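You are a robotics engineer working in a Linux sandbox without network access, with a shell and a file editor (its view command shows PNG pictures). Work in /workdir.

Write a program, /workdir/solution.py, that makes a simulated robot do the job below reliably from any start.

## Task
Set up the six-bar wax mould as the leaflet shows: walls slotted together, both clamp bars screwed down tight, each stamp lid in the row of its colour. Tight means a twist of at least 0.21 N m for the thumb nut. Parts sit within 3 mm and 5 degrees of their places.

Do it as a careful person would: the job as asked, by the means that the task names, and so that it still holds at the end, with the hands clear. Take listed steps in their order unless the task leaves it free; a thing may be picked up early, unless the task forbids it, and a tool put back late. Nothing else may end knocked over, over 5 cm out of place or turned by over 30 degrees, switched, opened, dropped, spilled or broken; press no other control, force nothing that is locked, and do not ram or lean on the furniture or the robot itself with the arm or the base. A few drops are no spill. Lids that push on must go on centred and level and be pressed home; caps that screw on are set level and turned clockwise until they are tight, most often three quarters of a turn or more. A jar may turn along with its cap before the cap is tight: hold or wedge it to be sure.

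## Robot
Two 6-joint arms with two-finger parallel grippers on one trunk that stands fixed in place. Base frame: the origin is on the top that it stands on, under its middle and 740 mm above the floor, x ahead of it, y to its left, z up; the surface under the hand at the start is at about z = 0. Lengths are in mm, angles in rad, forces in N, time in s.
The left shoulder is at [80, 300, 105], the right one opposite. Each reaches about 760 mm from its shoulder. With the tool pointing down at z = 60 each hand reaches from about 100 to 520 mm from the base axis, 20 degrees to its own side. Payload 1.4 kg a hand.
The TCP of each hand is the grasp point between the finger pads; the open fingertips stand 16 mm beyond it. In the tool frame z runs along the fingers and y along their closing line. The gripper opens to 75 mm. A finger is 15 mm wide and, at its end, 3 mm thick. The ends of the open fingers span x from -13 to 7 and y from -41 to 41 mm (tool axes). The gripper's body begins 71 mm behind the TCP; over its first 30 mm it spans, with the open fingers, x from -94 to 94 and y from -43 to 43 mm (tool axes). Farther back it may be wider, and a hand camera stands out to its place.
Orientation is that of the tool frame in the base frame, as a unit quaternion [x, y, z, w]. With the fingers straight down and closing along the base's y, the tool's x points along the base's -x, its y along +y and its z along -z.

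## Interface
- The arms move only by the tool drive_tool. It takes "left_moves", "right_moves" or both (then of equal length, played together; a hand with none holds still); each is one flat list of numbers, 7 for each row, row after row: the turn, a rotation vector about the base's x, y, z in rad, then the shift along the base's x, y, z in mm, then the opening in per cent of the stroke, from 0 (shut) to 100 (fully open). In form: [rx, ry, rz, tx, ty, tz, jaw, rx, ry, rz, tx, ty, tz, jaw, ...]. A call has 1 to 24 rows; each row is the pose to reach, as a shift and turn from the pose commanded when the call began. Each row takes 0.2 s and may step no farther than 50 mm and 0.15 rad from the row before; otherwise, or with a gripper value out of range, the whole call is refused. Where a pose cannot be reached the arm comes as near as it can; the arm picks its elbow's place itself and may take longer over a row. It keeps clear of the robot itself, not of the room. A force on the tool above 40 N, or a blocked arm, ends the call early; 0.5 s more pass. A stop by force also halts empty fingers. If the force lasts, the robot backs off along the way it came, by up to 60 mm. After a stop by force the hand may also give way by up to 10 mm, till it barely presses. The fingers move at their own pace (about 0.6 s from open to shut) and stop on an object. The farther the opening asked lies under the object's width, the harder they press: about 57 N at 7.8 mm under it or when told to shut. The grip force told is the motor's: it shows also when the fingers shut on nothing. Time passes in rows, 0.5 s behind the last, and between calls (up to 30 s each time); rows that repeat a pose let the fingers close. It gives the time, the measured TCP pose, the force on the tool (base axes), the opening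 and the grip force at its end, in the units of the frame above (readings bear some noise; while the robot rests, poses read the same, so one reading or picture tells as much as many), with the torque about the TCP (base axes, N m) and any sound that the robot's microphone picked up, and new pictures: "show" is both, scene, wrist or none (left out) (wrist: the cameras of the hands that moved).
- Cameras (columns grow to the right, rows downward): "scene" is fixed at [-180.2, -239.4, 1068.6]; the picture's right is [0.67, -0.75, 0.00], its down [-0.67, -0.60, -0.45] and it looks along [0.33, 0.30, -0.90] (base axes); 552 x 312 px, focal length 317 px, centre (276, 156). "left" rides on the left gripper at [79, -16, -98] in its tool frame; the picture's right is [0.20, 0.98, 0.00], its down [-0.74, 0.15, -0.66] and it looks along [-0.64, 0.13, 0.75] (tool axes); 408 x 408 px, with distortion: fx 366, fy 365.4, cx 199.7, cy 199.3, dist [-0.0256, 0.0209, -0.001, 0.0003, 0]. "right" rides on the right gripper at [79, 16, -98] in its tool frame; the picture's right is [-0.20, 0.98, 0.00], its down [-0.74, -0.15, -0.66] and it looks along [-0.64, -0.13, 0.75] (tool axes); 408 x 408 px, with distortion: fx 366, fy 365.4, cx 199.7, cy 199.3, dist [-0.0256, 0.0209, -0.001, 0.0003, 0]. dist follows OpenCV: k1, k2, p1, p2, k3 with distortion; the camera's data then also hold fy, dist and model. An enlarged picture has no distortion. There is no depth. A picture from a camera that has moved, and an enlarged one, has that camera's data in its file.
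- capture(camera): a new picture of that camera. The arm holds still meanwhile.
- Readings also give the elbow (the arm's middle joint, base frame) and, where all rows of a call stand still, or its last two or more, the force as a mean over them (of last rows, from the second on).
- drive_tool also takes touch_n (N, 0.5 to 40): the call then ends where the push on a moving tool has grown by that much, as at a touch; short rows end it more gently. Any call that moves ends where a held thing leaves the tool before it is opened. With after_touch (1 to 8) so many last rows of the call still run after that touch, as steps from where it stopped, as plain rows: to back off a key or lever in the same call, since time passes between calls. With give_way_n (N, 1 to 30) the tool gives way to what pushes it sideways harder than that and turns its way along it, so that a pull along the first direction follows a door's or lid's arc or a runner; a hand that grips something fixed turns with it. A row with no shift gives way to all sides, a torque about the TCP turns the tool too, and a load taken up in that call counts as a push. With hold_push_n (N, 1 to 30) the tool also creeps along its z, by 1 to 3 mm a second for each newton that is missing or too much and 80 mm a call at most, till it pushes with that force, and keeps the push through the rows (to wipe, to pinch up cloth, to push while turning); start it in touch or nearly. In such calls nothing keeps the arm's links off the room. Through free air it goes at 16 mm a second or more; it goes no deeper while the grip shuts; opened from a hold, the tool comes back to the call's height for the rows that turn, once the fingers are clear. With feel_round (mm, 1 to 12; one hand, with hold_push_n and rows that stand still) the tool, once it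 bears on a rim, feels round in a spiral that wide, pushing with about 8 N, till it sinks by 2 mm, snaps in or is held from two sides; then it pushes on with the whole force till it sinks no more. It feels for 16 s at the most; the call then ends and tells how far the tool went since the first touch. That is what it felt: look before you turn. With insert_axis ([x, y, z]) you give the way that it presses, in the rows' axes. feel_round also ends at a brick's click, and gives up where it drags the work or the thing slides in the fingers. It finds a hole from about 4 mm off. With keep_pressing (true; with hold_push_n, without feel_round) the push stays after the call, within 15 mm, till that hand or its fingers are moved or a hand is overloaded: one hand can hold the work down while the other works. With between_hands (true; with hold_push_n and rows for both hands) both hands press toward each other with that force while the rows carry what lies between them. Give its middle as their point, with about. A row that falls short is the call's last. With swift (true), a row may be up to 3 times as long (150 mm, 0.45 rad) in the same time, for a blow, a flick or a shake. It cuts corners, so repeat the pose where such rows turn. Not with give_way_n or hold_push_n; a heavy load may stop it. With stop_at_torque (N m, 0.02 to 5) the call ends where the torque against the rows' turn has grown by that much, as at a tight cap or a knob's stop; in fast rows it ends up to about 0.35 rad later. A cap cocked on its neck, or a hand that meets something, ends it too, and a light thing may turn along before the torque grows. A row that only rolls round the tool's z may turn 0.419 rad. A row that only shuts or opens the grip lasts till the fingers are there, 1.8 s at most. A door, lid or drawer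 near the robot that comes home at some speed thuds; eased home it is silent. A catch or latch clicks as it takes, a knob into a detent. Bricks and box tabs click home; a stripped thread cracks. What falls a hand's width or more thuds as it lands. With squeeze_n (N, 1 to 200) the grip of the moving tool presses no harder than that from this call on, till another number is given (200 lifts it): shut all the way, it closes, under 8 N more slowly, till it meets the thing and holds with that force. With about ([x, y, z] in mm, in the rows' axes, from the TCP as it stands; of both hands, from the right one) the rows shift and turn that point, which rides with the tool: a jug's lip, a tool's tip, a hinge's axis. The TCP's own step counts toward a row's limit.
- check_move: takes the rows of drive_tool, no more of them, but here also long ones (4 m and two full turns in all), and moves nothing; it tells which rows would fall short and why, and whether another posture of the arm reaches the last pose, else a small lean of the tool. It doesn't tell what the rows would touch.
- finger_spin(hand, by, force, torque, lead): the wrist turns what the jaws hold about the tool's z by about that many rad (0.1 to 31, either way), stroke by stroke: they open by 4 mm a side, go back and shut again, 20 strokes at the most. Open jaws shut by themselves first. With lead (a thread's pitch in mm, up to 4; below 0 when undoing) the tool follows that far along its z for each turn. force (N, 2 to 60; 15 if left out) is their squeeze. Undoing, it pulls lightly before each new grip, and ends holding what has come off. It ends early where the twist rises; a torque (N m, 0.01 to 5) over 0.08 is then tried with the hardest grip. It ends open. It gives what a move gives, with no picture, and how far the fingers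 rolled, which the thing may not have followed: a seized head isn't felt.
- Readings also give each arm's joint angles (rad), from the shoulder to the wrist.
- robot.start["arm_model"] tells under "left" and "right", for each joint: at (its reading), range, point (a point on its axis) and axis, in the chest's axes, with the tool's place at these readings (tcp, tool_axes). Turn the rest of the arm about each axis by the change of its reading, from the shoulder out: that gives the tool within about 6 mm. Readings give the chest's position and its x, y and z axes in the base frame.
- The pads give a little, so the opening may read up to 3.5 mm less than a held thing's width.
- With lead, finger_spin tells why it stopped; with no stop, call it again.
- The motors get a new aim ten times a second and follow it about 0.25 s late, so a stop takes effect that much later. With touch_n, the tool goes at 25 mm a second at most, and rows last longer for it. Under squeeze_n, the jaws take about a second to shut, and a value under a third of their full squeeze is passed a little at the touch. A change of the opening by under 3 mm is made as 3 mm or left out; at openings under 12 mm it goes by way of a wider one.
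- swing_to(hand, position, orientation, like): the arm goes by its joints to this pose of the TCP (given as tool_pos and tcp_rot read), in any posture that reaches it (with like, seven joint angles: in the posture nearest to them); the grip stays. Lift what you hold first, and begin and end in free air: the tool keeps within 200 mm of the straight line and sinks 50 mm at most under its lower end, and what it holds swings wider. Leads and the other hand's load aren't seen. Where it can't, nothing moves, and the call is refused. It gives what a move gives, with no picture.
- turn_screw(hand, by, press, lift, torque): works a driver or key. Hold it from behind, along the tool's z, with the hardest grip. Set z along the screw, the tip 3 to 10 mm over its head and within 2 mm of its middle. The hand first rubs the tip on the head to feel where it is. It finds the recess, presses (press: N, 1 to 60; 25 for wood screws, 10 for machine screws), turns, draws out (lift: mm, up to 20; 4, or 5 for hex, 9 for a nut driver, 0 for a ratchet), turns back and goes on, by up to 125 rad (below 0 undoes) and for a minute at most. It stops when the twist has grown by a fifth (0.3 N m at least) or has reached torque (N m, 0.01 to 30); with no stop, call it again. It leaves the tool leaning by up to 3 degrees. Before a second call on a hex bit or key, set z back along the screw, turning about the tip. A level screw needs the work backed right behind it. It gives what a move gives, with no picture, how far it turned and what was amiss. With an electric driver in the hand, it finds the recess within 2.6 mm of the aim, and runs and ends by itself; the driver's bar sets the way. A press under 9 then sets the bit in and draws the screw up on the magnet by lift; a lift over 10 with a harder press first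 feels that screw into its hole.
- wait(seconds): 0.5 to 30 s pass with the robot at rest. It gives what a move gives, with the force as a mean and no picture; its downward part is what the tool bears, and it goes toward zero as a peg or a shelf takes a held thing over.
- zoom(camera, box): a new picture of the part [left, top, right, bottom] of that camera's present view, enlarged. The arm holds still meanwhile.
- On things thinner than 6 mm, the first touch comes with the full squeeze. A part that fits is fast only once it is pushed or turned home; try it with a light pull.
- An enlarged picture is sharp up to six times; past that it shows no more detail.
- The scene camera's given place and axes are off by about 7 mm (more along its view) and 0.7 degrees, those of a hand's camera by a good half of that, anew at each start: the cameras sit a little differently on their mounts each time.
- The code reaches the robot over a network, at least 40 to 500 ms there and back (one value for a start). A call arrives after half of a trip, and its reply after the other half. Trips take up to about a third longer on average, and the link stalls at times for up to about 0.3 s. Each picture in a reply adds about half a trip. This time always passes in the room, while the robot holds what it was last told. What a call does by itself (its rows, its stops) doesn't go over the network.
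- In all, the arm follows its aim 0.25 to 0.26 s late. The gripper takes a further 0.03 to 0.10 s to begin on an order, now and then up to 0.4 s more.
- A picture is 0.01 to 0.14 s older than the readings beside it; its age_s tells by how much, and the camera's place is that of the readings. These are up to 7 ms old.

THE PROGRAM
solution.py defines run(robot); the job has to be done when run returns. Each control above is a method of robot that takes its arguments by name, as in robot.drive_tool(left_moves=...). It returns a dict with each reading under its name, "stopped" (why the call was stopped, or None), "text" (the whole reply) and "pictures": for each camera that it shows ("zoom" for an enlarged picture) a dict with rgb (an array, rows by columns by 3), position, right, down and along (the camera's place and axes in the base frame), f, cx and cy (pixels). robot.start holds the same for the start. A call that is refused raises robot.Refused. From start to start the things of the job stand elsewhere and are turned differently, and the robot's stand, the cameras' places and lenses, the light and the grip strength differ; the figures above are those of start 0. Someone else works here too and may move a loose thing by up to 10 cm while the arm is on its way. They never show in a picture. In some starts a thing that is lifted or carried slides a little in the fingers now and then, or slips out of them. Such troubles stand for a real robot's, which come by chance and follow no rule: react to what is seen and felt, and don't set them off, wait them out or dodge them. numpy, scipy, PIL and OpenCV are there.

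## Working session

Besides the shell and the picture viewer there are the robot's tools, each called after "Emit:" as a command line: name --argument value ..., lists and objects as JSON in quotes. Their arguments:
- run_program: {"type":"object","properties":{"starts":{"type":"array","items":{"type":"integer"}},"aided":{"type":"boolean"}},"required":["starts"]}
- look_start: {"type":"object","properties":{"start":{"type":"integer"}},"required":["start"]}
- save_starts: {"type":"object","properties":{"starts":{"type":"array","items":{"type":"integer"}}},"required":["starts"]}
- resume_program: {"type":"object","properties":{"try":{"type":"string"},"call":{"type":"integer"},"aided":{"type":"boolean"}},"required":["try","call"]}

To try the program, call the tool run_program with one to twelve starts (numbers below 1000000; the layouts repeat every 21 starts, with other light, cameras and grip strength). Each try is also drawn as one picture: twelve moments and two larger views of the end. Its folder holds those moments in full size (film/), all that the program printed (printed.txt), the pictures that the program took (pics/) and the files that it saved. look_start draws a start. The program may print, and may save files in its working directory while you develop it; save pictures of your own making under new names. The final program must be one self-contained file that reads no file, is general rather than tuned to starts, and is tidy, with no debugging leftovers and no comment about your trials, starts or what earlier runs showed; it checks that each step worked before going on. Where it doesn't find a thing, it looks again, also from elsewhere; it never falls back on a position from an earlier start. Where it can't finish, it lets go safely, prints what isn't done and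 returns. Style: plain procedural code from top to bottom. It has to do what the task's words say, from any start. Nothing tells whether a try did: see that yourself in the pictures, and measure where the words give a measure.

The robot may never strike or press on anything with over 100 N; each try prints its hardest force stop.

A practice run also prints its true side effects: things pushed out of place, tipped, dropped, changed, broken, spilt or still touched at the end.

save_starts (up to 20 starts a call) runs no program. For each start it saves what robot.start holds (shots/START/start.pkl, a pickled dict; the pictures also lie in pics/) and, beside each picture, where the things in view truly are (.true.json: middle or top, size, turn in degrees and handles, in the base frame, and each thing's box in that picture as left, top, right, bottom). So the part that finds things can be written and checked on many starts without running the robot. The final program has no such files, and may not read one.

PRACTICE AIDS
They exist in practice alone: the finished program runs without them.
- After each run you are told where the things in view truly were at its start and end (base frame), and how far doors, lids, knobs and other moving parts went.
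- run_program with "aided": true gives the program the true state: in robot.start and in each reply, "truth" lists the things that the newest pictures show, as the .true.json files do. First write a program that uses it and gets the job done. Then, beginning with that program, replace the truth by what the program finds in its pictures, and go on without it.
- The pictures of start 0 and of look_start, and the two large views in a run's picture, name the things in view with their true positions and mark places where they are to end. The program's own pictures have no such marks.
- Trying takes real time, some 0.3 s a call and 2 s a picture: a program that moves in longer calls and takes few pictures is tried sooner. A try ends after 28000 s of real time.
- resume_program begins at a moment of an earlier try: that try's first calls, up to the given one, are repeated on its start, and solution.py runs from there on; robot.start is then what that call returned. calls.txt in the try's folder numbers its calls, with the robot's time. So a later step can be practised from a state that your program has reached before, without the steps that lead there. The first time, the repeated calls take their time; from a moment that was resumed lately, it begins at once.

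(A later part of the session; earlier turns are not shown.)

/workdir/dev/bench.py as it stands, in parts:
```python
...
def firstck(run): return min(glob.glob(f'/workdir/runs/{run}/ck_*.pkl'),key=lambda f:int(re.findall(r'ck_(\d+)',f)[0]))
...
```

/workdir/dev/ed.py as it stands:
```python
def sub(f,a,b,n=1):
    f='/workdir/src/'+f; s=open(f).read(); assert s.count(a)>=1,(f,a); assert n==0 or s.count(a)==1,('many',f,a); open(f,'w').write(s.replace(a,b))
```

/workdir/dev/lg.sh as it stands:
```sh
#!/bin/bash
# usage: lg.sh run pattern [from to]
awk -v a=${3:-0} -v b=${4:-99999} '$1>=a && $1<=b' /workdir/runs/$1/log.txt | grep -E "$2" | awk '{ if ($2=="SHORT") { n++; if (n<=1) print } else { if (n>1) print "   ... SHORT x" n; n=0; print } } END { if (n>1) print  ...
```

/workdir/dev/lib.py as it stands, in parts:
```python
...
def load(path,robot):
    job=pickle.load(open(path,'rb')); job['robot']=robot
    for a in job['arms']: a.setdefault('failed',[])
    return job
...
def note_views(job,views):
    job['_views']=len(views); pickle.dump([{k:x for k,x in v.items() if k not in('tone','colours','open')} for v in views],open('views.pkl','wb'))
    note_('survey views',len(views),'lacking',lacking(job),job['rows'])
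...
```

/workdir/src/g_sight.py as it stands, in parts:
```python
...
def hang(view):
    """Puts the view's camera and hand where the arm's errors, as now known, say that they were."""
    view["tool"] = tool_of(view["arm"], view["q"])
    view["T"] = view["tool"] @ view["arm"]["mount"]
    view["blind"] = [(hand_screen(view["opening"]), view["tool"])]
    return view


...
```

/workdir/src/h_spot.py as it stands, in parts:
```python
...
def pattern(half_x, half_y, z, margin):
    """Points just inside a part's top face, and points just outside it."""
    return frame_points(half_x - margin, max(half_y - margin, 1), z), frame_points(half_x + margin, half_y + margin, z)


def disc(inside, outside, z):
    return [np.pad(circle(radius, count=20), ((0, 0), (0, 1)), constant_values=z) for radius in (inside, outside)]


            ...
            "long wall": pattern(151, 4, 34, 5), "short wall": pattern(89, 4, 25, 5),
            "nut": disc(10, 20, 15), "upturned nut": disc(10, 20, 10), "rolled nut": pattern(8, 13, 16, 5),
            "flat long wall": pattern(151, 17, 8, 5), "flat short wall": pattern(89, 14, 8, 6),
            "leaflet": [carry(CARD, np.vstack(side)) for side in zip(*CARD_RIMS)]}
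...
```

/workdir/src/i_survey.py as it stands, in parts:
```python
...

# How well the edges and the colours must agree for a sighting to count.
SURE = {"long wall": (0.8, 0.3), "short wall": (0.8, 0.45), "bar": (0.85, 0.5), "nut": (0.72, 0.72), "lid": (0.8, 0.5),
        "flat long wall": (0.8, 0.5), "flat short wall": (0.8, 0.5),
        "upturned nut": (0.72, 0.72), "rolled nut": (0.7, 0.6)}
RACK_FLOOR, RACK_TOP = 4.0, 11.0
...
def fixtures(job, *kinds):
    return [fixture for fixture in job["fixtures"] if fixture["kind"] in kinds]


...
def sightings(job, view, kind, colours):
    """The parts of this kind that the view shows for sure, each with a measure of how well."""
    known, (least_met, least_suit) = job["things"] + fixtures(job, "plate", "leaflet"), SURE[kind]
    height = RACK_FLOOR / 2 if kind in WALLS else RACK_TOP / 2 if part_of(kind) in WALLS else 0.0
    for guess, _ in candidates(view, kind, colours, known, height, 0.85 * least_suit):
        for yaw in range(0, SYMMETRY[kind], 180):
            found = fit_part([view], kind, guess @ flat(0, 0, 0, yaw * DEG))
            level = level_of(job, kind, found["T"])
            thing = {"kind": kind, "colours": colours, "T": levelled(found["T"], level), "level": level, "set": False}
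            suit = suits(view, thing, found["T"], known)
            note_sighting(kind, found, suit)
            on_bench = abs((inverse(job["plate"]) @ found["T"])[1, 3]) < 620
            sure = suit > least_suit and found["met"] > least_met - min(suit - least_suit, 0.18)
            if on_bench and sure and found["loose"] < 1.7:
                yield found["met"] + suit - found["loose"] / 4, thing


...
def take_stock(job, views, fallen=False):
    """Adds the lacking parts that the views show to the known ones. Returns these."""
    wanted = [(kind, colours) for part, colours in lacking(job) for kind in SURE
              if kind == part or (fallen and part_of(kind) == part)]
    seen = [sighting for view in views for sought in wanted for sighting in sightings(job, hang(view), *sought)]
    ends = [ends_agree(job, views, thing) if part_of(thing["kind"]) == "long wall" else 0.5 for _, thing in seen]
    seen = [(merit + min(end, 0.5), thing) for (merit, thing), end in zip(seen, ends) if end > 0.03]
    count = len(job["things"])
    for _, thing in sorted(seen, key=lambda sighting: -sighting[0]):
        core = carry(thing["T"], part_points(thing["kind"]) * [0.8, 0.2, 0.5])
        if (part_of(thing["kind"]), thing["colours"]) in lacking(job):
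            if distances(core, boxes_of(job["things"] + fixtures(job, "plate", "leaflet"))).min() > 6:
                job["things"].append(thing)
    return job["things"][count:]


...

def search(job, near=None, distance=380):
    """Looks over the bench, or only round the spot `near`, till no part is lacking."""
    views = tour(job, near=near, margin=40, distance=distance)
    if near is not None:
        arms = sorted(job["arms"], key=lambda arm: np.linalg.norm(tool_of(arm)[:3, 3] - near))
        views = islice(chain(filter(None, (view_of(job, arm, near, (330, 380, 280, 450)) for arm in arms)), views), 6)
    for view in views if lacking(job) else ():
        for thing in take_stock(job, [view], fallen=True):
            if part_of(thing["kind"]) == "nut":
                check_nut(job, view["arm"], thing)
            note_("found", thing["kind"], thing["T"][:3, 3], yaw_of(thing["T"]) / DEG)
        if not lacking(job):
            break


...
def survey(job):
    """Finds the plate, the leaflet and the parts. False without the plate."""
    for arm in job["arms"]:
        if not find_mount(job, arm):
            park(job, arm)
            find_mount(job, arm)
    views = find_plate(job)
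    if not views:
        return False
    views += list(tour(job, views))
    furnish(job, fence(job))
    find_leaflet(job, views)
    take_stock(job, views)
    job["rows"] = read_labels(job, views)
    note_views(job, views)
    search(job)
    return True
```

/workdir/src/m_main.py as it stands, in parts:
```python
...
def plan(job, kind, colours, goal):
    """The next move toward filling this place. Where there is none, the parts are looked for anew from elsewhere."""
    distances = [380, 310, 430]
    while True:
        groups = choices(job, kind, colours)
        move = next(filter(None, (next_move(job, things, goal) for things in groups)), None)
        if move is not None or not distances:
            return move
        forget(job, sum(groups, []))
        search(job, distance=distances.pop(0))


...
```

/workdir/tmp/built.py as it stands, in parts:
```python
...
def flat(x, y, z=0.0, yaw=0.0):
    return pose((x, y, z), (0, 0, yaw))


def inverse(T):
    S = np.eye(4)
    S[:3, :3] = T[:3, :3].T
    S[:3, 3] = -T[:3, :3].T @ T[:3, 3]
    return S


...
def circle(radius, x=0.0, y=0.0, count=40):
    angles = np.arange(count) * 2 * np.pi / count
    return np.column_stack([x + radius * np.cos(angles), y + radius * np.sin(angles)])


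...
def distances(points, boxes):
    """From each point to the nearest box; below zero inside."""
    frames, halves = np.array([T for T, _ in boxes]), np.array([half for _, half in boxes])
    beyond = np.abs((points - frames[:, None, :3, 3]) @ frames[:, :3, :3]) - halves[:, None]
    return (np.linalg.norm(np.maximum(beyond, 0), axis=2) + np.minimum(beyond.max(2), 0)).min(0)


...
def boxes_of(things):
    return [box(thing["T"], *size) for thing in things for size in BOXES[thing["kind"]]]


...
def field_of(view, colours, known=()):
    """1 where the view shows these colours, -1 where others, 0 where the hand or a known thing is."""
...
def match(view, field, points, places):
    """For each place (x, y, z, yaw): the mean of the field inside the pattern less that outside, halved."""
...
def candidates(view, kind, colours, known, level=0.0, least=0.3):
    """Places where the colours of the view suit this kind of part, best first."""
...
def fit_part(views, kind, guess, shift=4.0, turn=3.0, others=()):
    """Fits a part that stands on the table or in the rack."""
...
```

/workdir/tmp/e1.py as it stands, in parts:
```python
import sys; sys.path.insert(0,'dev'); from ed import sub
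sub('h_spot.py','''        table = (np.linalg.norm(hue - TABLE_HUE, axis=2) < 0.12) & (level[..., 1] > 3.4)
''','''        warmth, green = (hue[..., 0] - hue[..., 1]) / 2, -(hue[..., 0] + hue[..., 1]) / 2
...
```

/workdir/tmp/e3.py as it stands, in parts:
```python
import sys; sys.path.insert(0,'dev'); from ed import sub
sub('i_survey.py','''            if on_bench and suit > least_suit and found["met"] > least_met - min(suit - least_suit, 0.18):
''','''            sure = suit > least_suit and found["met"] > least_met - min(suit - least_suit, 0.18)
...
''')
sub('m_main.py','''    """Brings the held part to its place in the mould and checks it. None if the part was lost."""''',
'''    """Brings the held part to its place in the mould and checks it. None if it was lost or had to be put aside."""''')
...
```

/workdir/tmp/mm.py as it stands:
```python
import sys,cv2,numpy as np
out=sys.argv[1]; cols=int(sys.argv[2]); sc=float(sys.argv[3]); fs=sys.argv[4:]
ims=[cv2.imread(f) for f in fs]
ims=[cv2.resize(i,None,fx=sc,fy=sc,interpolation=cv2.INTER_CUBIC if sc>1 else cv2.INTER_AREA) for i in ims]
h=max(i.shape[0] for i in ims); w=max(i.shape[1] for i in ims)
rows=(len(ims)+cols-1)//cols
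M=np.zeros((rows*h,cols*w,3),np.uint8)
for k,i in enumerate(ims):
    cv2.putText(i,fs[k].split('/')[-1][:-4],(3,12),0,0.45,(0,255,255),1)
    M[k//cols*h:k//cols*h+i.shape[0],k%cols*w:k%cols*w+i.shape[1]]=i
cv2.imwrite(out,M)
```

View /workdir/tmp/a.png

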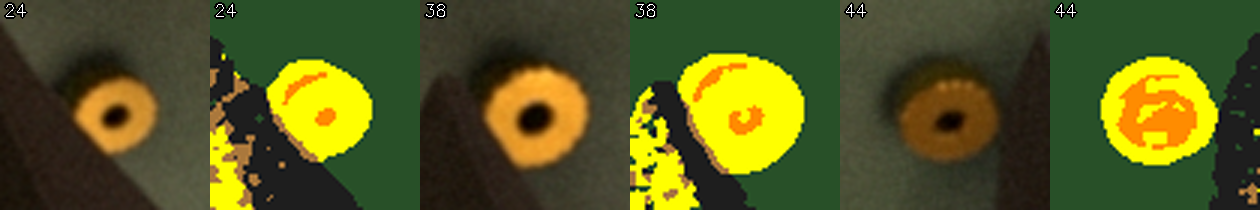

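```bash
cd /workdir && ls -d runs/*/views.pkl | wc -l && ls -d runs/*/views.pkl | sed 's/runs.//; s/_start.*//' | uniq -c | tr '\n' ' ' && nproc && cat > tmp/c7.py <<'E'
import os; os.environ['OMP_NUM_THREADS']=os.environ['OPENBLAS_NUM_THREADS']='1'
import sys; sys.path.insert(0,'dev'); sys.path.insert(0,'tmp')
from lib import *
import lib
from bench import firstck
cv2.setNumThreads(1)
def ring(r,z): return np.pad(circle(r,count=20),((0,0),(0,1)),constant_values=z)
P={'old':[ring(10,15),ring(20,15)],'a':[ring(10,15),ring(23,11)],'b':[ring(10,14),ring(21,11)],'c':[ring(10,14),ring(25,11)],'d':[ring(9,15),ring(22,10)]}
def one(run):
    V=pickle.load(open(f'runs/{run}/views.pkl','rb')); job=pickle.load(open(firstck(run),'rb')); out=[]
    nuts=[t for t in job['things'] if t['kind']=='nut']
    if run=='067_start270': nuts.append({'T':flat(147,308)})
    known=fixtures(job,'plate','leaflet')
    for k,v in enumerate(V):
        hang(v); field=field_of(v,LOOKS['nut'][0],known)
        for g,s in candidates(v,'nut',LOOKS['nut'][0],known,0,0.55):
            f=fit_part([v],'nut',g); true=any(np.linalg.norm(t['T'][:2,3]-f['T'][:2,3])<15 for t in nuts)
            pl=np.array([[*f['T'][:3,3],0]])
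            out.append(dict(run=run,k=k,true=true,met=f['met'],loose=f['loose'],s=s,xy=f['T'][:2,3],on=abs((inverse(job['plate'])@f['T'])[1,3])<620,**{n:match(v,field,p,pl)[0] for n,p in P.items()}))
    return out
if __name__=='__main__':
    from multiprocessing import Pool
    runs=[f.split('/')[-2] for p in sys.argv[1:] for f in sorted(glob.glob(f'/workdir/runs/{p}*/views.pkl')) if glob.glob(f[:-9]+'ck_*')]
    R=sum(Pool(2).map(one,runs,1),[]); pickle.dump(R,open('tmp/c7.pkl','wb')); print(len(runs),len(R))
E
time python3 tmp/c7.py 06 05
```

```text
98
      1 012      10 013       4 037       8 038      11 040      10 044       8 046      12 050      12 056      10 064      12 067 2
46 6207
real	4m30.402s
user	8m8.267s
sys	0m27.689s
```

```bash
cd /workdir && cat > tmp/c8.py <<'E'
import pickle,numpy as np
R=pickle.load(open('tmp/c7.pkl','rb'))
R=[r for r in R if r['on'] and r['loose']<1.7]
T=[r for r in R if r['true']]; F=[r for r in R if not r['true']]
print(len(T),len(F))
for n in ('old','a','b','c','d'):
    for ls,lm in ((0.72,0.72),(0.66,0.78),(0.6,0.82),(0.78,0.7)):
        ok=lambda r: r[n]>ls and r['met']>lm-min(r[n]-ls,0.18)
        print(n,ls,lm,'true',sum(map(ok,T)),'false',sum(map(ok,F)), end=' | ')
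    print()
for r in sorted(F,key=lambda r:-(r['a']+r['met']))[:14]: print(r['run'],r['k'],r['xy'].round(),'met %.2f loose %.1f old %.2f a %.2f c %.2f'%(r['met'],r['loose'],r['old'],r['a'],r['c']))
print([ (r['k'],round(r['met'],2),round(r['old'],2),round(r['a'],2)) for r in T if r['run']=='067_start270'])
E
python3 tmp/c8.py
```

```text
338 3963
old 0.72 0.72 true 255 false 1 | old 0.66 0.78 true 271 false 1 | old 0.6 0.82 true 284 false 1 | old 0.78 0.7 true 248 false 1 | 
a 0.72 0.72 true 259 false 1 | a 0.66 0.78 true 277 false 1 | a 0.6 0.82 true 289 false 1 | a 0.78 0.7 true 252 false 1 | 
b 0.72 0.72 true 263 false 1 | b 0.66 0.78 true 280 false 1 | b 0.6 0.82 true 290 false 1 | b 0.78 0.7 true 257 false 1 | 
c 0.72 0.72 true 261 false 2 | c 0.66 0.78 true 277 false 2 | c 0.6 0.82 true 289 false 2 | c 0.78 0.7 true 252 false 1 | 
d 0.72 0.72 true 267 false 1 | d 0.66 0.78 true 281 false 1 | d 0.6 0.82 true 289 false 1 | d 0.78 0.7 true 259 false 1 | 
050_start111 26 [  17. -153.] met 0.96 loose 0.6 old 0.95 a 0.93 c 0.88
056_start119 13 [ 568. -205.] met 0.77 loose 1.0 old 0.42 a 0.65 c 0.72
050_start111 6 [  15. -151.] met 0.88 loose 1.3 old 0.35 a 0.50 c 0.51
050_start106 22 [ 622. -219.] met 0.51 loose 1.5 old 0.75 a 0.80 c 0.79
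050_start105 20 [343. -20.] met 0.56 loose 0.5 old 0.69 a 0.75 c 0.76
064_start294 25 [ 607. -161.] met 0.56 loose 0.9 old 0.70 a 0.75 c 0.70
067_start248 37 [458. 164.] met 0.53 loose 0.5 old 0.67 a 0.78 c 0.73
067_start287 27 [ 299. -280.] met 0.54 loose 0.6 old 0.65 a 0.76 c 0.76
050_start115 8 [ 448. -303.] met 0.62 loose 0.5 old 0.61 a 0.66 c 0.68
056_start127 44 [578. 160.] met 0.66 loose 1.1 old 0.60 a 0.62 c 0.65
067_start248 46 [452. 160.] met 0.57 loose 1.0 old 0.69 a 0.71 c 0.74
050_start105 26 [ 607. -162.] met 0.54 loose 0.9 old 0.65 a 0.74 c 0.74
064_start228 20 [141.  85.] met 0.54 loose 1.0 old 0.63 a 0.73 c 0.76
067_start287 28 [ 302. -217.] met 0.62 loose 0.5 old 0.61 a 0.65 c 0.65
[(2, np.float64(0.89), np.float32(0.57), np.float32(0.62)), (6, np.float64(0.94), np.float32(1.0), np.float32(1.0)), (20, np.float64(1.0), np.float32(1.0), np.float32(1.0)), (38, np.float64(0.91), np.float32(0.58), np.float32(0.6)), (43, np.float64(0.86), np.float32(1.0), np.float32(1.0)), (44, np.float64(0.74), np.float32(0.62), np.float32(0.74))]
```

```bash
cd /workdir && cat >> tmp/c8.py <<'E'
print()
for n in ('old','b','d'):
    for ls,lm,sm in ((0.55,0.6,1.44),(0.5,0.6,1.42),(0.5,0.55,1.42),(0.5,0.6,1.38),(0.45,0.6,1.38)):
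        ok=lambda r: r[n]>ls and r['met']>lm and r['met']+r[n]>sm
        print(n,ls,lm,sm,'true',sum(map(ok,T)),'false',sum(map(ok,F)), end=' | ')
    print()
print([ (r['k'],round(r['met'],2),round(float(r['d']),2)) for r in T if r['run']=='067_start270'])
for r in sorted(F,key=lambda r:-(r['d']+r['met']))[:8]: print(r['run'],r['k'],r['xy'].round(),'met %.2f loose %.1f old %.2f d %.2f'%(r['met'],r['loose'],r['old'],r['d']))
E
python3 tmp/c8.py | tail -13
```

```text
old 0.55 0.6 1.44 true 291 false 1 | old 0.5 0.6 1.42 true 302 false 1 | old 0.5 0.55 1.42 true 302 false 1 | old 0.5 0.6 1.38 true 305 false 1 | old 0.45 0.6 1.38 true 308 false 1 | 
b 0.55 0.6 1.44 true 298 false 1 | b 0.5 0.6 1.42 true 303 false 1 | b 0.5 0.55 1.42 true 303 false 1 | b 0.5 0.6 1.38 true 308 false 2 | b 0.45 0.6 1.38 true 312 false 2 | 
d 0.55 0.6 1.44 true 297 false 1 | d 0.5 0.6 1.42 true 303 false 1 | d 0.5 0.55 1.42 true 303 false 1 | d 0.5 0.6 1.38 true 309 false 1 | d 0.45 0.6 1.38 true 313 false 2 | 
[(2, np.float64(0.89), 0.67), (6, np.float64(0.94), 1.0), (20, np.float64(1.0), 1.0), (38, np.float64(0.91), 0.6), (43, np.float64(0.86), 1.0), (44, np.float64(0.74), 0.82)]
050_start111 26 [  17. -153.] met 0.96 loose 0.6 old 0.95 d 0.95
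050_start111 6 [  15. -151.] met 0.88 loose 1.3 old 0.35 d 0.50
056_start119 13 [ 568. -205.] met 0.77 loose 1.0 old 0.42 d 0.60
050_start115 8 [ 448. -303.] met 0.62 loose 0.5 old 0.61 d 0.69
050_start106 22 [ 622. -219.] met 0.51 loose 1.5 old 0.75 d 0.80
064_start228 36 [152. 112.] met 0.51 loose 0.6 old 0.63 d 0.80
064_start228 20 [141.  85.] met 0.54 loose 1.0 old 0.63 d 0.76
067_start287 27 [ 299. -280.] met 0.54 loose 0.6 old 0.65 d 0.75
```

```bash
cd /workdir && python3 - <<'E'
import sys; sys.path.insert(0,'dev')
from ed import sub
sub('i_survey.py','''# How well the edges and the colours must agree for a sighting to count.
SURE = {"long wall": (0.8, 0.3), "short wall": (0.8, 0.45), "bar": (0.85, 0.5), "nut": (0.72, 0.72), "lid": (0.8, 0.5),
        "flat long wall": (0.8, 0.5), "flat short wall": (0.8, 0.5),
        "upturned nut": (0.72, 0.72), "rolled nut": (0.7, 0.6)}''','''# How well the edges, the colours and the two together must agree for a sighting to count.
SURE = {"long wall": (0.62, 0.3, 1.1), "short wall": (0.62, 0.45, 1.25), "bar": (0.67, 0.5, 1.35),
        "nut": (0.6, 0.55, 1.44), "lid": (0.62, 0.5, 1.3),
        "flat long wall": (0.62, 0.5, 1.3), "flat short wall": (0.62, 0.5, 1.3),
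        "upturned nut": (0.6, 0.55, 1.44), "rolled nut": (0.52, 0.6, 1.3)}''')
sub('i_survey.py','''    known, (least_met, least_suit) = job["things"] + fixtures(job, "plate", "leaflet"), SURE[kind]''','''    known, (least_met, least_suit, least_sum) = job["things"] + fixtures(job, "plate", "leaflet"), SURE[kind]''')
sub('i_survey.py','''            sure = suit > least_suit and found["met"] > least_met - min(suit - least_suit, 0.18)''','''            sure = found["met"] > least_met and suit > least_suit and found["met"] + suit > least_sum''')
sub('i_survey.py','''            if distances(core, boxes_of(job["things"] + fixtures(job, "plate", "leaflet"))).min() > 6:''','''            if distances(core, TRUNK + boxes_of(job["things"] + fixtures(job, "plate", "leaflet"))).min() > 6:''')
sub('i_survey.py','''def search(job, near=None, distance=380):''','''def search(job, near=None, distance=380, fallen=True):''')
sub('i_survey.py','''take_stock(job, [view], fallen=True):''','''take_stock(job, [view], fallen):''')
sub('i_survey.py','''    note_views(job, views)
    search(job)''','''    note_views(job, views)
    search(job, fallen=False)''')
sub('h_spot.py','''def disc(inside, outside, z):
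    return [np.pad(circle(radius, count=20), ((0, 0), (0, 1)), constant_values=z) for radius in (inside, outside)]
''','''def rings(*sizes):
    return [np.pad(circle(radius, count=20), ((0, 0), (0, 1)), constant_values=z) for radius, z in sizes]
''')
sub('h_spot.py','''            "nut": disc(10, 20, 15), "upturned nut": disc(10, 20, 10), "rolled nut": pattern(8, 13, 16, 5),
''','''            "nut": rings((9, 15), (22, 10)), "upturned nut": rings((9, 10), (22, 6)),
            "rolled nut": pattern(8, 13, 16, 5),
''')
sub('m_main.py','''    distances = [380, 310, 430]
''','''    searches = [(380, True), (310, False), (430, True), (340, False)]
''')
sub('m_main.py','''        if move is not None or not distances:''','''        if move is not None or not searches:''')
sub('m_main.py','''        search(job, distance=distances.pop(0))''','''        search(job, None, *searches.pop(0))''')
E
W=150 dev/lg.sh 067_start144 "." 340 372 | head -60; grep -E "^(35[0-9]|36[0-4]) " runs/067_start144/fits.txt | cut -c1-200; ls runs/067_start144/fits | grep -E "^0?3[456]"
```

```text
341   pressed [ 0.27 -0.42 -1.27] -0.9
347   seen 0.97 0.97 147 [-0.38  0.32  0.05] top 0.1
347   OUTCOME True [([401.0, 255.0, 30.0], 0.0, 0)]
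347   MOVE short wall [380. 727.] -> [ 0. 45.]  cost 2.3 left spot -27 tilt 25 bank 0 head 360 t 164
360   FORCE left [-6.8, -8.1, 19.8] [-1.082, 0.906, 0.0, 0.819, 1.112, 1.175, -1.077]
361   FORCE left [-5.3, -2.3, 28.6] [-1.082, 0.901, 0.0, 0.838, 1.098, 1.175, -1.077]
362 STOPPED stopped in row 3 (left hand): the arm was blocked (hand on something outside); the commanded pose is now the measured one
362   SHORT stopped in row 3 (left hand): the arm was blocked (hand on something outside); the commanded pose is now the measured one [] [ 1.07  0.93 
364   OUTCOME False []
364   MOVE short wall [467. 840.] -> [ 0. 45.]  cost 4.3 left spot 21 tilt -0 bank 40 head 310 t 174
351 short wall met 0.77 n 89 off 0.0 x 0.01 [-6.5  11.17 -5.95] [-0.    0.07  0.35]
355 short wall met 0.55 n 106 off 0.0 x 0.01 [ 0.7  -1.    2.69] [ 0.08  0.25 -0.22]
358 short wall met 0.55 n 96 off 0.0 x 0.03 [-0.18  0.52 -3.83] [-0.09 -0.19 -0.03]
0347_357_mould.jpg
0347_358_shortwall.jpg
0347_359_shortwall.jpg
0351_360_shortwall.jpg
0355_361_shortwall.jpg
0358_362_shortwall.jpg
```

```bash
cd /workdir && python3 tmp/mm.py tmp/a.png 3 1.0 runs/067_start144/fits/0351_360_shortwall.jpg runs/067_start144/fits/0355_361_shortwall.jpg runs/067_start144/fits/0358_362_shortwall.jpg; W=150 dev/lg.sh 067_start144 "MOVE|OUTCOME|found" 150 600 | head -50; grep -E "short wall" runs/067_start144/fits.txt | awk '$1>180' | head -50 | cut -c1-150
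```

```text
167   MOVE long wall [376. 512.] -> [63.  0.]  cost 0.7 left spot 23 tilt 5 bank 0 head 0 t -0
202   OUTCOME True [([464.0, 300.0, 27.0], -90.0, 0)]
202   MOVE long wall [376. 549.] -> [0. 0.]  cost 0.4 left spot -2 tilt 5 bank 0 head 0 t 41
242   OUTCOME True [([401.0, 300.0, 27.0], 90.0, 0)]
242   MOVE long wall [376. 585.] -> [-63.   0.]  cost 0.9 left spot 23 tilt 5 bank 0 head 0 t 73
277   OUTCOME True [([338.0, 300.0, 27.0], 90.0, 0)]
277   MOVE short wall [377. 620.] -> [   0. -135.]  cost 0.9 left spot -34 tilt 5 bank 0 head 0 t 102
311   OUTCOME True [([400.0, 165.0, 30.0], 0.0, 0)]
311   MOVE short wall [377. 692.] -> [  0. -45.]  cost 1.5 left spot -26 tilt 20 bank 0 head 0 t 133
347   OUTCOME True [([401.0, 255.0, 30.0], 0.0, 0)]
347   MOVE short wall [380. 727.] -> [ 0. 45.]  cost 2.3 left spot -27 tilt 25 bank 0 head 360 t 164
364   OUTCOME False []
364   MOVE short wall [467. 840.] -> [ 0. 45.]  cost 4.3 left spot 21 tilt -0 bank 40 head 310 t 174
401   OUTCOME True [([401.0, 345.0, 30.0], -180.0, 0)]
519   found short wall [381.45 728.9    4.  ] -0.6
519   MOVE short wall [381. 729.] -> [  0. 135.]  cost 3.2 left spot -46 tilt 35 bank 0 head 359 t 294
529   OUTCOME False []
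529   MOVE short wall [374. 738.] -> [  0. 135.]  cost 3.4 left spot 31 tilt -5 bank 0 head 180 t 301
560   OUTCOME True [([401.0, 434.0, 30.0], 180.0, 0)]
560   MOVE bar [255. 237.] -> [78.  0.]  cost 1.1 left spot -2 tilt -0 bank 0 head 275 t 338
281 short wall met 0.91 n 82 off 0.0 x 0.78 [-3.96  0.05  0.57] [ 0.1   0.01 -0.32]
285 short wall met 0.79 n 126 off 0.0 x 0.64 [4.12 0.71 1.02] [0.12 0.23 0.07]
289 short wall met 0.81 n 126 off 0.0 x 0.81 [ 1.8  -1.99 -0.39] [ 0.21  0.1  -0.38]
297 short wall met 0.94 n 118 off 0.0 x 0.93 [0.37 0.03 1.5 ] [ 0.13 -0.1  -0.09]
300 short wall met 0.96 n 119 off 0.0 x 0.95 [ 0.05 -0.12  0.55] [ 0.03 -0.3  -0.15]
311 short wall met 0.89 n 163 off 0.0 x 0.90 [-0.31  0.52  0.26] [ 0.57  0.08 -0.1 ]
311 short wall met 0.87 n 169 off 0.0 x 0.87 [-0.53  0.31 -2.41] [0.81 0.25 0.09]
315 short wall met 0.87 n 73 off 0.0 x 0.84 [4.8  0.32 4.52] [-0.09  0.   -0.39]
319 short wall met 0.70 n 111 off 0.0 x 0.58 [-0.   -0.55 -2.29] [ 0.09 -0.14 -0.25]
323 short wall met 0.81 n 131 off 0.0 x 0.69 [-1.85  1.22 -0.46] [ 0.17 -0.31  0.27]
330 short wall met 0.98 n 123 off 0.0 x 0.97 [-0.72  0.27  0.36] [-0.16  0.59 -0.02]
333 short wall met 0.97 n 124 off 0.0 x 0.94 [-0.19  0.23  0.1 ] [-0.15  0.08 -0.02]
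347 short wall met 0.97 n 147 off 0.0 x 0.96 [-0.39  0.33  0.05] [ 0.03  0.05 -0.06]
347 short wall met 0.97 n 147 off 0.0 x 0.96 [-0.53  0.07 -2.6 ] [0.24 0.22 0.08]
351 short wall met 0.77 n 89 off 0.0 x 0.01 [-6.5  11.17 -5.95] [-0.    0.07  0.35]
355 short wall met 0.55 n 106 off 0.0 x 0.01 [ 0.7  -1.    2.69] [ 0.08  0.25 -0.22]
358 short wall met 0.55 n 96 off 0.0 x 0.03 [-0.18  0.52 -3.83] [-0.09 -0.19 -0.03]
370 short wall met 0.84 n 77 off 0.0 x 0.81 [4.76 3.26 2.01] [-0.16  0.04 -0.49]
374 short wall met 0.95 n 109 off 0.0 x 0.94 [-1.92 -1.25  1.07] [ 0.22 -0.31  0.38]
377 short wall met 0.95 n 157 off 0.0 x 0.95 [-0.5   0.51  1.23] [ 0.68 -0.15  0.28]
388 short wall met 0.88 n 103 off 0.0 x 0.86 [-1.12  0.13 -1.23] [-0.41 -0.07 -0.14]
391 short wall met 0.83 n 103 off 0.0 x 0.80 [-0.32  0.14 -0.32] [-0.45  0.08 -0.12]
401 short wall met 0.97 n 168 off 0.0 x 0.97 [ 0.03 -0.13 -0.07] [0.82 0.04 0.07]
401 short wall met 0.95 n 171 off 0.0 x 0.95 [-0.   -0.29 -2.86] [0.93 0.1  0.13]
479 short wall met 0.82 n 85 off 0.0 x 0.53 [-4.97 11.03  3.47] [ 0.04 -0.04 -1.39]
479 short wall met 0.87 n 83 off 0.0 x 0.70 [-3.32 -2.31  1.47] [0.07 0.03 0.08]
479 flat short wall met 0.54 n 122 off 0.0 x 0.33 [-0.12  2.65 -1.47] [-0.12 -0.02 -0.39]
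479 flat short wall met 0.46 n 113 off 0.0 x 0.28 [ 5.59  2.59 -1.11] [-0.08  0.   -0.38]
482 short wall met 0.62 n 53 off 0.0 x 0.52 [5.41 8.22 2.29] [-0.02  0.    3.16]
482 flat short wall met 0.45 n 86 off 0.0 x 0.39 [ 1.34 -4.13 -0.43] [-0.02  0.01 -2.42]
482 flat short wall met 0.34 n 82 off 0.0 x 0.15 [-2.71 -3.58 -1.44] [-0.04  0.   -2.04]
485 short wall met 0.93 n 43 off 0.0 x 0.80 [9.78 1.75 1.49] [-0.01  0.07  1.75]
516 short wall met 0.91 n 55 off 0.0 x 0.75 [ 2.04 -1.91  0.72] [ 0.06  0.02 -0.5 ]
516 flat short wall met 0.60 n 87 off 0.0 x 0.48 [ 1.55  0.7  -1.16] [-0.2  -0.01 -3.14]
516 flat short wall met 0.53 n 81 off 0.0 x 0.43 [ 1.82  0.99 -1.07] [-0.16 -0.02 -3.16]
519 short wall met 0.88 n 74 off 0.0 x 0.82 [-2.63 -0.72  1.43] [ 0.06 -0.04  2.31]
519 flat short wall met 0.40 n 106 off 0.0 x 0.35 [-2.22 -1.61 -0.8 ] [-0.05 -0.02  0.97]
519 flat short wall met 0.42 n 101 off 0.0 x 0.40 [ 0.73 -2.21  0.24] [-0.06 -0.03  0.94]
524 short wall met 0.57 n 77 off 0.0 x 0.06 [-7.05  9.29 -3.42] [-0.01  0.04  0.5 ]
528 short wall met 0.44 n 102 off 0.0 x 0.07 [-0.38 -2.69 -0.65] [ 0.21  0.13 -1.31]
533 short wall met 0.87 n 111 off 0.0 x 0.60 [  3.1  -12.08   2.39] [ 0.32  0.03 -0.17]
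537 short wall met 0.95 n 101 off 0.0 x 0.95 [0.1  0.65 0.81] [ 0.14 -0.03 -0.06]
540 short wall met 0.98 n 119 off 0.0 x 0.95 [0.54 0.46 1.73] [0.13 0.13 0.02]
548 short wall met 0.83 n 102 off 0.0 x 0.65 [-0.88  0.34  0.41] [-0.46 -0.01  0.03]
560 short wall met 0.95 n 172 off 0.0 x 0.93 [ 0.07  0.1  -0.06] [ 1.03  0.02 -0.07]
560 short wall met 0.96 n 172 off 0.0 x 0.95 [ 0.05  0.   -2.96] [ 1.07  0.09 -0.  ]
```

View /workdir/tmp/a.png

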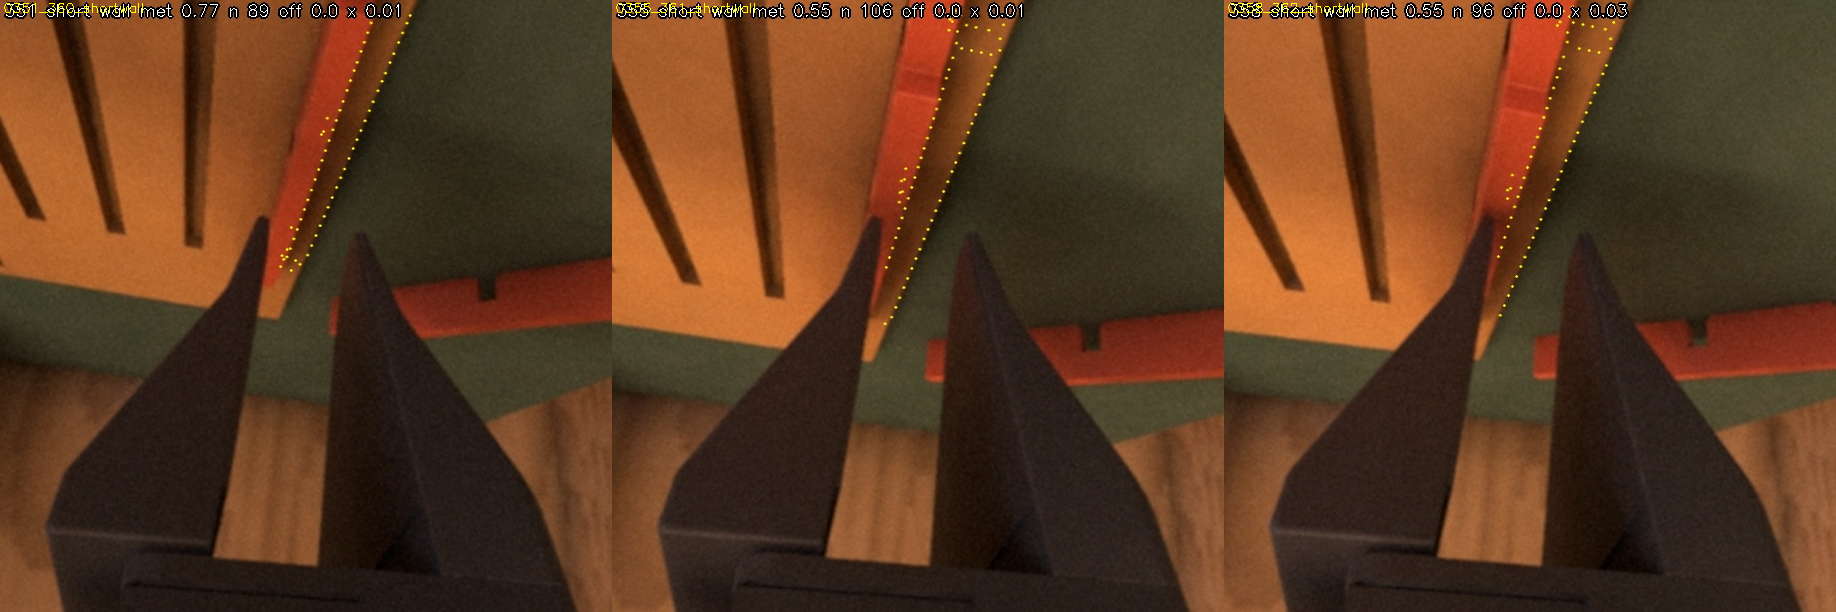

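```bash
cd /workdir && cat src/b_fit.py; sed -n 1,80p dev/lib.py
```

```text
# ---------------------------------------------------------------- fitting a model to pictures

def make_view(picture, camera):
    """A picture without distortion, with the pose of its camera."""
    rgb = np.ascontiguousarray(picture["rgb"], dtype=np.uint8)
    f, centre = picture["f"], np.array([picture["cx"], picture["cy"]]) - 0.5
    if picture.get("dist") is not None:
        lens = np.array([[f, 0, centre[0]], [0, picture.get("fy", f), centre[1]], [0, 0, 1]])
        ideal = np.array([[f, 0, centre[0]], [0, f, centre[1]], [0, 0, 1]])
        maps = cv2.initUndistortRectifyMap(lens, np.asarray(picture["dist"], float), None, ideal,
                                           rgb.shape[1::-1], cv2.CV_32FC1)
        rgb = cv2.remap(rgb, *maps, cv2.INTER_CUBIC, borderMode=cv2.BORDER_REPLICATE)
    return {"rgb": rgb, "f": f, "centre": centre, "T": camera, "size": np.array(rgb.shape[1::-1]), "blind": []}


def given_pose(picture):
    T = np.eye(4)
    axes = np.column_stack([picture["right"], picture["down"], picture["along"]])
    T[:3, :3] = Rotation.from_matrix(axes).as_matrix()
    T[:3, 3] = picture["position"]
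    return T


def project(view, points):
    local = carry(inverse(view["T"]), points)
    return local[..., :2] / np.maximum(local[..., 2:], 1e-3) * view["f"] + view["centre"]


def on_level(view, pixels, z):
    """Where the rays through these pixels meet the level z."""
    plane = (np.asarray(pixels, float) - view["centre"]) / view["f"]
    rays = np.concatenate([plane, np.ones_like(plane[..., :1])], -1) @ view["T"][:3, :3].T
    eye = view["T"][:3, 3]
    return eye + rays * (z - eye[2]) / np.minimum(rays[..., 2:], -1e-3)


def hidden(eye, points, bodies):
    """Which points lie behind one of the bodies, each a (model, pose)."""
    behind = np.zeros(len(points), bool)
    for model, T in bodies:
        back = inverse(T)
        start = carry(back, eye)
        rays = carry(back, points) - start
        for planes in model["solids"]:
            depth = -(planes[:, :3] @ start + planes[:, 3])
            rate = rays @ planes[:, :3].T
            cut = depth / np.where(np.abs(rate) < 1e-9, 1e-9, rate)
            enters = np.where(rate < -1e-9, cut, 0).max(1, initial=0)
            leaves = np.where(rate > -1e-9, cut, 1).min(1, initial=1)
            behind |= enters < leaves
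    return behind


def in_sight(view, points, bodies, border=3):
    pixels = project(view, points)
    seen = ((pixels > border) & (pixels < view["size"] - 1 - border)).all(1)
    seen &= carry(inverse(view["T"]), points)[:, 2] > 20
    seen[seen] = ~hidden(view["T"][:3, 3], points[seen], bodies + view["blind"])
    return seen


def edge_points(view, model, T, others, spacing):
    """Points on the edges that the view shows, about `spacing` pixels apart."""
    points, along = carry(T, model["points"]), model["along"] @ T[:3, :3].T
    sight = carry(inverse(T), view["T"][:3, 3]) - model["points"]
    facing = np.einsum("nij,nj->ni", model["faces"], sight) > 0
    shown = np.where(model["round"], facing[:, 0] != facing[:, 1], facing.any(1))
    stride = project(view, points + along) - project(view, points)
    length = np.linalg.norm(stride, axis=1) + 1e-9
    count = np.floor(np.cumsum(np.minimum(length / spacing, 1) * shown) + 1e-6)
    index = np.flatnonzero(np.diff(count, prepend=0) > 0)
    index = index[in_sight(view, points[index], [(model, T)] + others)]
    return index, points[index], stride[index] / length[index, None]


def edge_search(view, model, T, others, reach, spacing):
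    """For each edge point: the picture's edges across it, and how a twist of T moves it."""
    index, points, along = edge_points(view, model, T, others, spacing)
    steps = np.arange(-reach - 2, reach + 3, dtype=float)
    if not len(index):
        return np.zeros((0, 6)), np.zeros((0, len(steps) - 4)), np.zeros((0, len(steps) - 4)), index
    across = np.column_stack([-along[:, 1], along[:, 0]])
    lines = project(view, points)[:, None] + across[:, None] * steps[:, None]
    smooth, tone = cv2.GaussianBlur(view["rgb"].astype(np.float32), (0, 0), 0.6), 0
    for side in (-2, -1, 0, 1, 2):
        grid = (lines + side * along[:, None]).astype(np.float32)
        tone = tone + cv2.remap(smooth, grid, None, cv2.INTER_LINEAR, borderMode=cv2.BORDER_REPLICATE) / 5
    rise = (tone[:, 2:] - tone[:, :-2]) / 2
    slope, contrast = np.linalg.norm(rise, axis=2), np.linalg.norm(40 * rise / (tone[:, 1:-1] + 25), axis=2)
    before, here, after = slope[:, :-2], slope[:, 1:-1], slope[:, 2:]
    floor = 2 * np.quantile(contrast, 0.3) + 0.15
    strength = np.maximum(contrast[:, 1:-1] - floor, 0) * ((here >= before) & (here > after))
    strength = strength / (strength + floor + 0.8)
    place = steps[2:-2] + np.clip(0.5 * (after - before) / np.maximum(2 * here - before - after, 1e-6), -0.5, 0.5)
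    local = carry(inverse(view["T"]), points)
    lean = -(across * local[:, :2]).sum(1) / local[:, 2]
    pull = np.column_stack([across, lean]) * view["f"] / local[:, 2:] @ view["T"][:3, :3].T
    return np.hstack([pull, np.cross(points - T[:3, 3], pull)]), place, strength, index


def say_of(moves):
    """Weights that give the few edges across a long part a say beside the many along it."""
    leverage = np.einsum("ni,ni->n", moves @ np.linalg.inv(moves.T @ moves + 30 * np.eye(6)), moves) ** 0.6
    return leverage / leverage.sum()


def agreement(moves, strength, steps, blur):
    """For each of the steps, how well the moved edges meet the picture's."""
    reach = strength.shape[1] // 2
    field = np.pad(np.minimum(gaussian_filter1d(strength, blur, axis=1) * blur * 2.5, 0.8), ((0, 0), (1, 1)))
    at = np.clip(np.rint(steps @ moves.T) + reach + 1, 0, 2 * reach + 2).astype(int)
    return field[np.arange(len(moves)), at] @ say_of(moves)


def best_guess(moves, strength, start):
    """Searches all that the doubt allows for the pose whose edges meet most of the picture's."""
    random = np.random.default_rng(0)
    pool = np.vstack([start, 1.3 * random.standard_normal((1500, 6))])
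    scatter = np.sqrt((moves ** 2).sum(1).mean())
    stiffness, ways = np.linalg.eigh(moves.T @ moves / len(moves))
    for blur in np.geomspace(max(scatter / 3, 1.5), 1.0, 6):
        score = agreement(moves, strength, pool - start, blur) - 0.004 * (pool ** 2).sum(1)
        best = pool[np.argsort(-score)[:30]]
        stride = np.minimum(0.6 * blur / np.sqrt(np.maximum(stiffness, 1e-9)), 0.5)
        jumps = (random.standard_normal((600, 6)) * random.uniform(0.2, 1, (600, 1)) * stride) @ ways.T
        pool = np.vstack([best, np.repeat(best, 20, axis=0) + jumps])
    return best[0]


def best_slide(moves, strength, start, ways):
    """Searches along each of the ways, in which a long part slides without its long edges moving."""
    steps = np.vstack([np.outer(np.linspace(-5, 5, 301), way / np.linalg.norm(way)) for way in ways.T])
    score = agreement(moves, strength, steps, 1.0) - 0.002 * ((start + steps) ** 2).sum(1)
    return start + steps[np.argmax(score)]


def polish(moves, place, strength, start, widths):
    """Least squares on the nearest edges. Returns the result, its information and each point's weight."""
    z = start
    for width in np.repeat(widths, 3):
        miss = place - (moves @ (z - start))[:, None]
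        share = strength * np.exp(-0.5 * (miss / width) ** 2)
        share /= share.sum(1, keepdims=True) + 0.08
        weight = share.sum(1)
        sure = np.eye(6) + 0.7 * (moves.T * weight) @ moves
        z = z + np.linalg.solve(sure, 0.7 * moves.T @ (share * miss).sum(1) - z)
    return z, sure, weight


def fit(views, model, guess, doubts, others=()):
    """The model's pose in views of one camera. Returns it with its scatter, and the share of edges that it meets:
    of all, and of those that lie across its x or y."""
    spread, ways = np.linalg.eigh(doubts @ doubts.T + 1e-12 * np.eye(6))
    basis, z = ways * np.sqrt(np.abs(spread)), np.zeros(6)
    moves = edge_search(views[0], model, guess, list(others), 1, 10)[0] @ basis
    wide = int(np.clip(3 * np.quantile(np.linalg.norm(moves, axis=1), 0.8), 6, 70)) if len(moves) else 6
    stages = (("search", wide), ("search", max(wide // 3, 6)), ("rough", 6), ("slide", wide), ("rough", 6),
              ("near", 6), ("fine", 6))
    for stage, reach in stages:
        T = nudge(guess, basis @ z)
        used = views if stage in ("near", "fine") else views[:1]
        found = [edge_search(view, model, T, list(others), reach, 7 if stage == "search" else 5) for view in used]
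        moves, place, strength = (np.vstack([part[k] for part in found]) for k in range(3))
        slides, moves = (moves[:, :3] @ T[:3, :2]) ** 2, moves @ basis
        if len(moves) < 8:
            return {"T": guess, "cov": basis @ basis.T, "count": 0, "met": 0.0, "across": 0.0}
        if stage == "search":
            z = best_guess(moves, strength, z)
        elif stage == "slide":
            z = best_slide(moves, strength, z, np.linalg.solve(basis, np.vstack([T[:3, :2], np.zeros((3, 2))])))
        else:
            widths = {"rough": (2, 1.5, 1.2), "near": (2.5, 1.8, 1.3, 1), "fine": (1, 0.8, 0.8)}[stage]
            z, sure, weight = polish(moves, place, strength, z, widths)
    met = weight > 0.5
    return {"T": nudge(guess, basis @ z), "cov": basis @ np.linalg.inv(sure) @ basis.T, "count": len(moves),
            "met": met @ say_of(moves), "across": (met @ slides / (slides.sum(0) + 1e-9)).min()}

import sys,glob,pickle
for _f in sorted(glob.glob('/workdir/src/*.py')): exec(compile(open(_f).read(),_f,'exec'))
np.set_printoptions(precision=2,suppress=True,linewidth=170)
def wrap(angle, period=2*np.pi): return (angle+period/2)%period-period/2
def draw(view,bodies,scale=2,spacing=5,cols=((0,255,255),(255,0,255),(255,255,0),(0,255,0))):
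    im=cv2.resize(view['rgb'][:,:,::-1],None,fx=scale,fy=scale,interpolation=cv2.INTER_CUBIC)
    for k,(m,T) in enumerate(bodies):
        idx,P,al=edge_points(view,m,T,[b for j,b in enumerate(bodies) if j!=k],spacing)
        for u in (project(view,P)+.5)*scale-.5:
            cv2.circle(im,(int(round(u[0]*16)),int(round(u[1]*16))),12,cols[k%len(cols)],-1,cv2.LINE_AA,4)
    return im
def sheet(ims,cols,out='/workdir/tmp/a.png',scale=1):
    if scale!=1: ims=[cv2.resize(i,None,fx=scale,fy=scale,interpolation=cv2.INTER_AREA) for i in ims]
    h=max(i.shape[0] for i in ims); w=max(i.shape[1] for i in ims); rows=(len(ims)+cols-1)//cols
    M=np.zeros((rows*h,cols*w,3),np.uint8)
    for k,i in enumerate(ims): M[k//cols*h:k//cols*h+i.shape[0],k%cols*w:k%cols*w+i.shape[1]]=i
    cv2.imwrite(out,M)
def label(im,t):
    cv2.putText(im,t,(4,16),0,0.55,(0,0,0),3); cv2.putText(im,t,(4,16),0,0.55,(255,255,255),1); return im
def shots(run):
    log=pickle.load(open(f'/workdir/runs/{run}/log.pkl','rb')); last={}; out=[]
    for i,(n,k,o) in enumerate(log):
        last={**last,**{a:b for a,b in o.items() if a!='pictures' and b is not None}}
        for c,p in (o.get('pictures') or {}).items():
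            out.append(dict(i=i,cam=k.get('camera',c),zoom=c=='zoom',pic=p,last=last))
    return out
def toolT(last,h):
    T=np.eye(4);T[:3,:3]=Rotation.from_quat(last[h+'_tcp_rot']).as_matrix();T[:3,3]=last[h+'_tool_pos'];return T
def rough_fingers(op,m=2):
    pcs=[]
    for s in (1,-1):
        h=op/2
        def ring(z,x0,x1,t): return [(x,s*y,z) for x in (x0-m,x1+m) for y in (h-m,h+t+m)]
        pcs+=[solid(ring(16+m,-5,5,3)+ring(-8,-14,7,7)),solid(ring(-8,-14,7,7)+ring(-55,-70,10,28))]
    pcs.append(block((-94,14),(-48,48),(-110,-58)))
    return join(pcs)
def measure(items,build,P0,free,names,iters=4,others=lambda i:[],fixed_sigma=(3,1),damp=1e-2,pose_prior=1e-3):
    """items: list of [view, T]; refine geometry params jointly (Schur complement)."""
    P=np.array(P0,float)
    for it in range(iters):
        M=build(P); dM=[]
        for k in free:
            Q=P.copy(); Q[k]+=1e-4; N=build(Q)
            if len(N['points'])!=len(M['points']): Q[k]-=2e-4; N=build(Q); dM.append((M['points']-N['points'])/1e-4)
            else: dM.append((N['points']-M['points'])/1e-4)
        dM=np.stack(dM,-1); H=np.eye(len(free))*damp; g=np.zeros(len(free)); mets=[]
        for i,item in enumerate(items):
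            vs,T=item
            r=fit(vs,M,T,doubt(T,T,[fixed_sigma[0]/3]*3,[fixed_sigma[1]/3]*3),others(i)); item[1]=T=r['T']; mets.append(r['met'])
            A=[];b=[];w=[]
            for v in vs:
                mv,pl,st,idx=edge_search(v,M,T,others(i),6,4)
                sh=st*np.exp(-.5*(pl/(2.5 if it<iters-2 else 1.2))**2); sh/=sh.sum(1,keepdims=True)+.08
                A.append(np.hstack([mv,np.einsum('ni,nik->nk',mv[:,:3]@T[:3,:3],dM[idx])])); b.append((sh*pl).sum(1)); w.append(sh.sum(1))
            A=np.vstack(A);b=np.concatenate(b);w=np.concatenate(w)
            h=(A.T*w)@A; q=A.T@b; S=np.linalg.solve(h[:6,:6]+np.eye(6)*pose_prior,h[:6,6:])
            H+=h[6:,6:]-h[6:,:6]@S; g+=q[6:]-S.T@q[:6]
        P[free]+=np.linalg.solve(H,g)
        print('%.3f'%np.mean(mets),' '.join('%s=%.2f'%(names[k],P[k]) for k in free))
    return P
def survey_views(s,run='013'):
    out=pickle.load(open(f'/workdir/runs/{run}_start{s}/views.pkl','rb')); V=[]
    for o in out:
        rgb=o['rgb']; tone=cv2.GaussianBlur(rgb.astype(np.float32),(0,0),0.6)
        V.append(dict(o,tone=tone,size=np.array([408,408]),blind=[(hand_screen(75),o['tool'])]))
    return V
KIND={'long mould wall':'long wall','short mould wall':'short wall','clamp bar':'bar','thumb nut':'nut','stamp lid':'lid'}
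def true_things(V):
    T={}
    for v in V:
        for t in v['truth']: T[(t['name'],tuple(t['centre']))]=t
    S=V[0]['plate']@inverse(flat(*V[0]['true_plate']))
    return [dict(kind=KIND[t['name']],T=S@flat(*t['centre'][:2],t['foot_top_z'][0],t['yaw']*DEG)) for t in T.values()]
def new_job(robot):
    job={'robot':robot,'arms':[new_arm(robot,h) for h in HANDS],'mould':MODELS['plate'],'things':[]}
    suppose(job,flat(300,0)); return job
def save(job,name=None):
    j={k:v for k,v in job.items() if k!='robot'}
    pickle.dump(j,open(name or 'ck_%d.pkl'%job['robot'].n,'wb'))
def load(path,robot):
```

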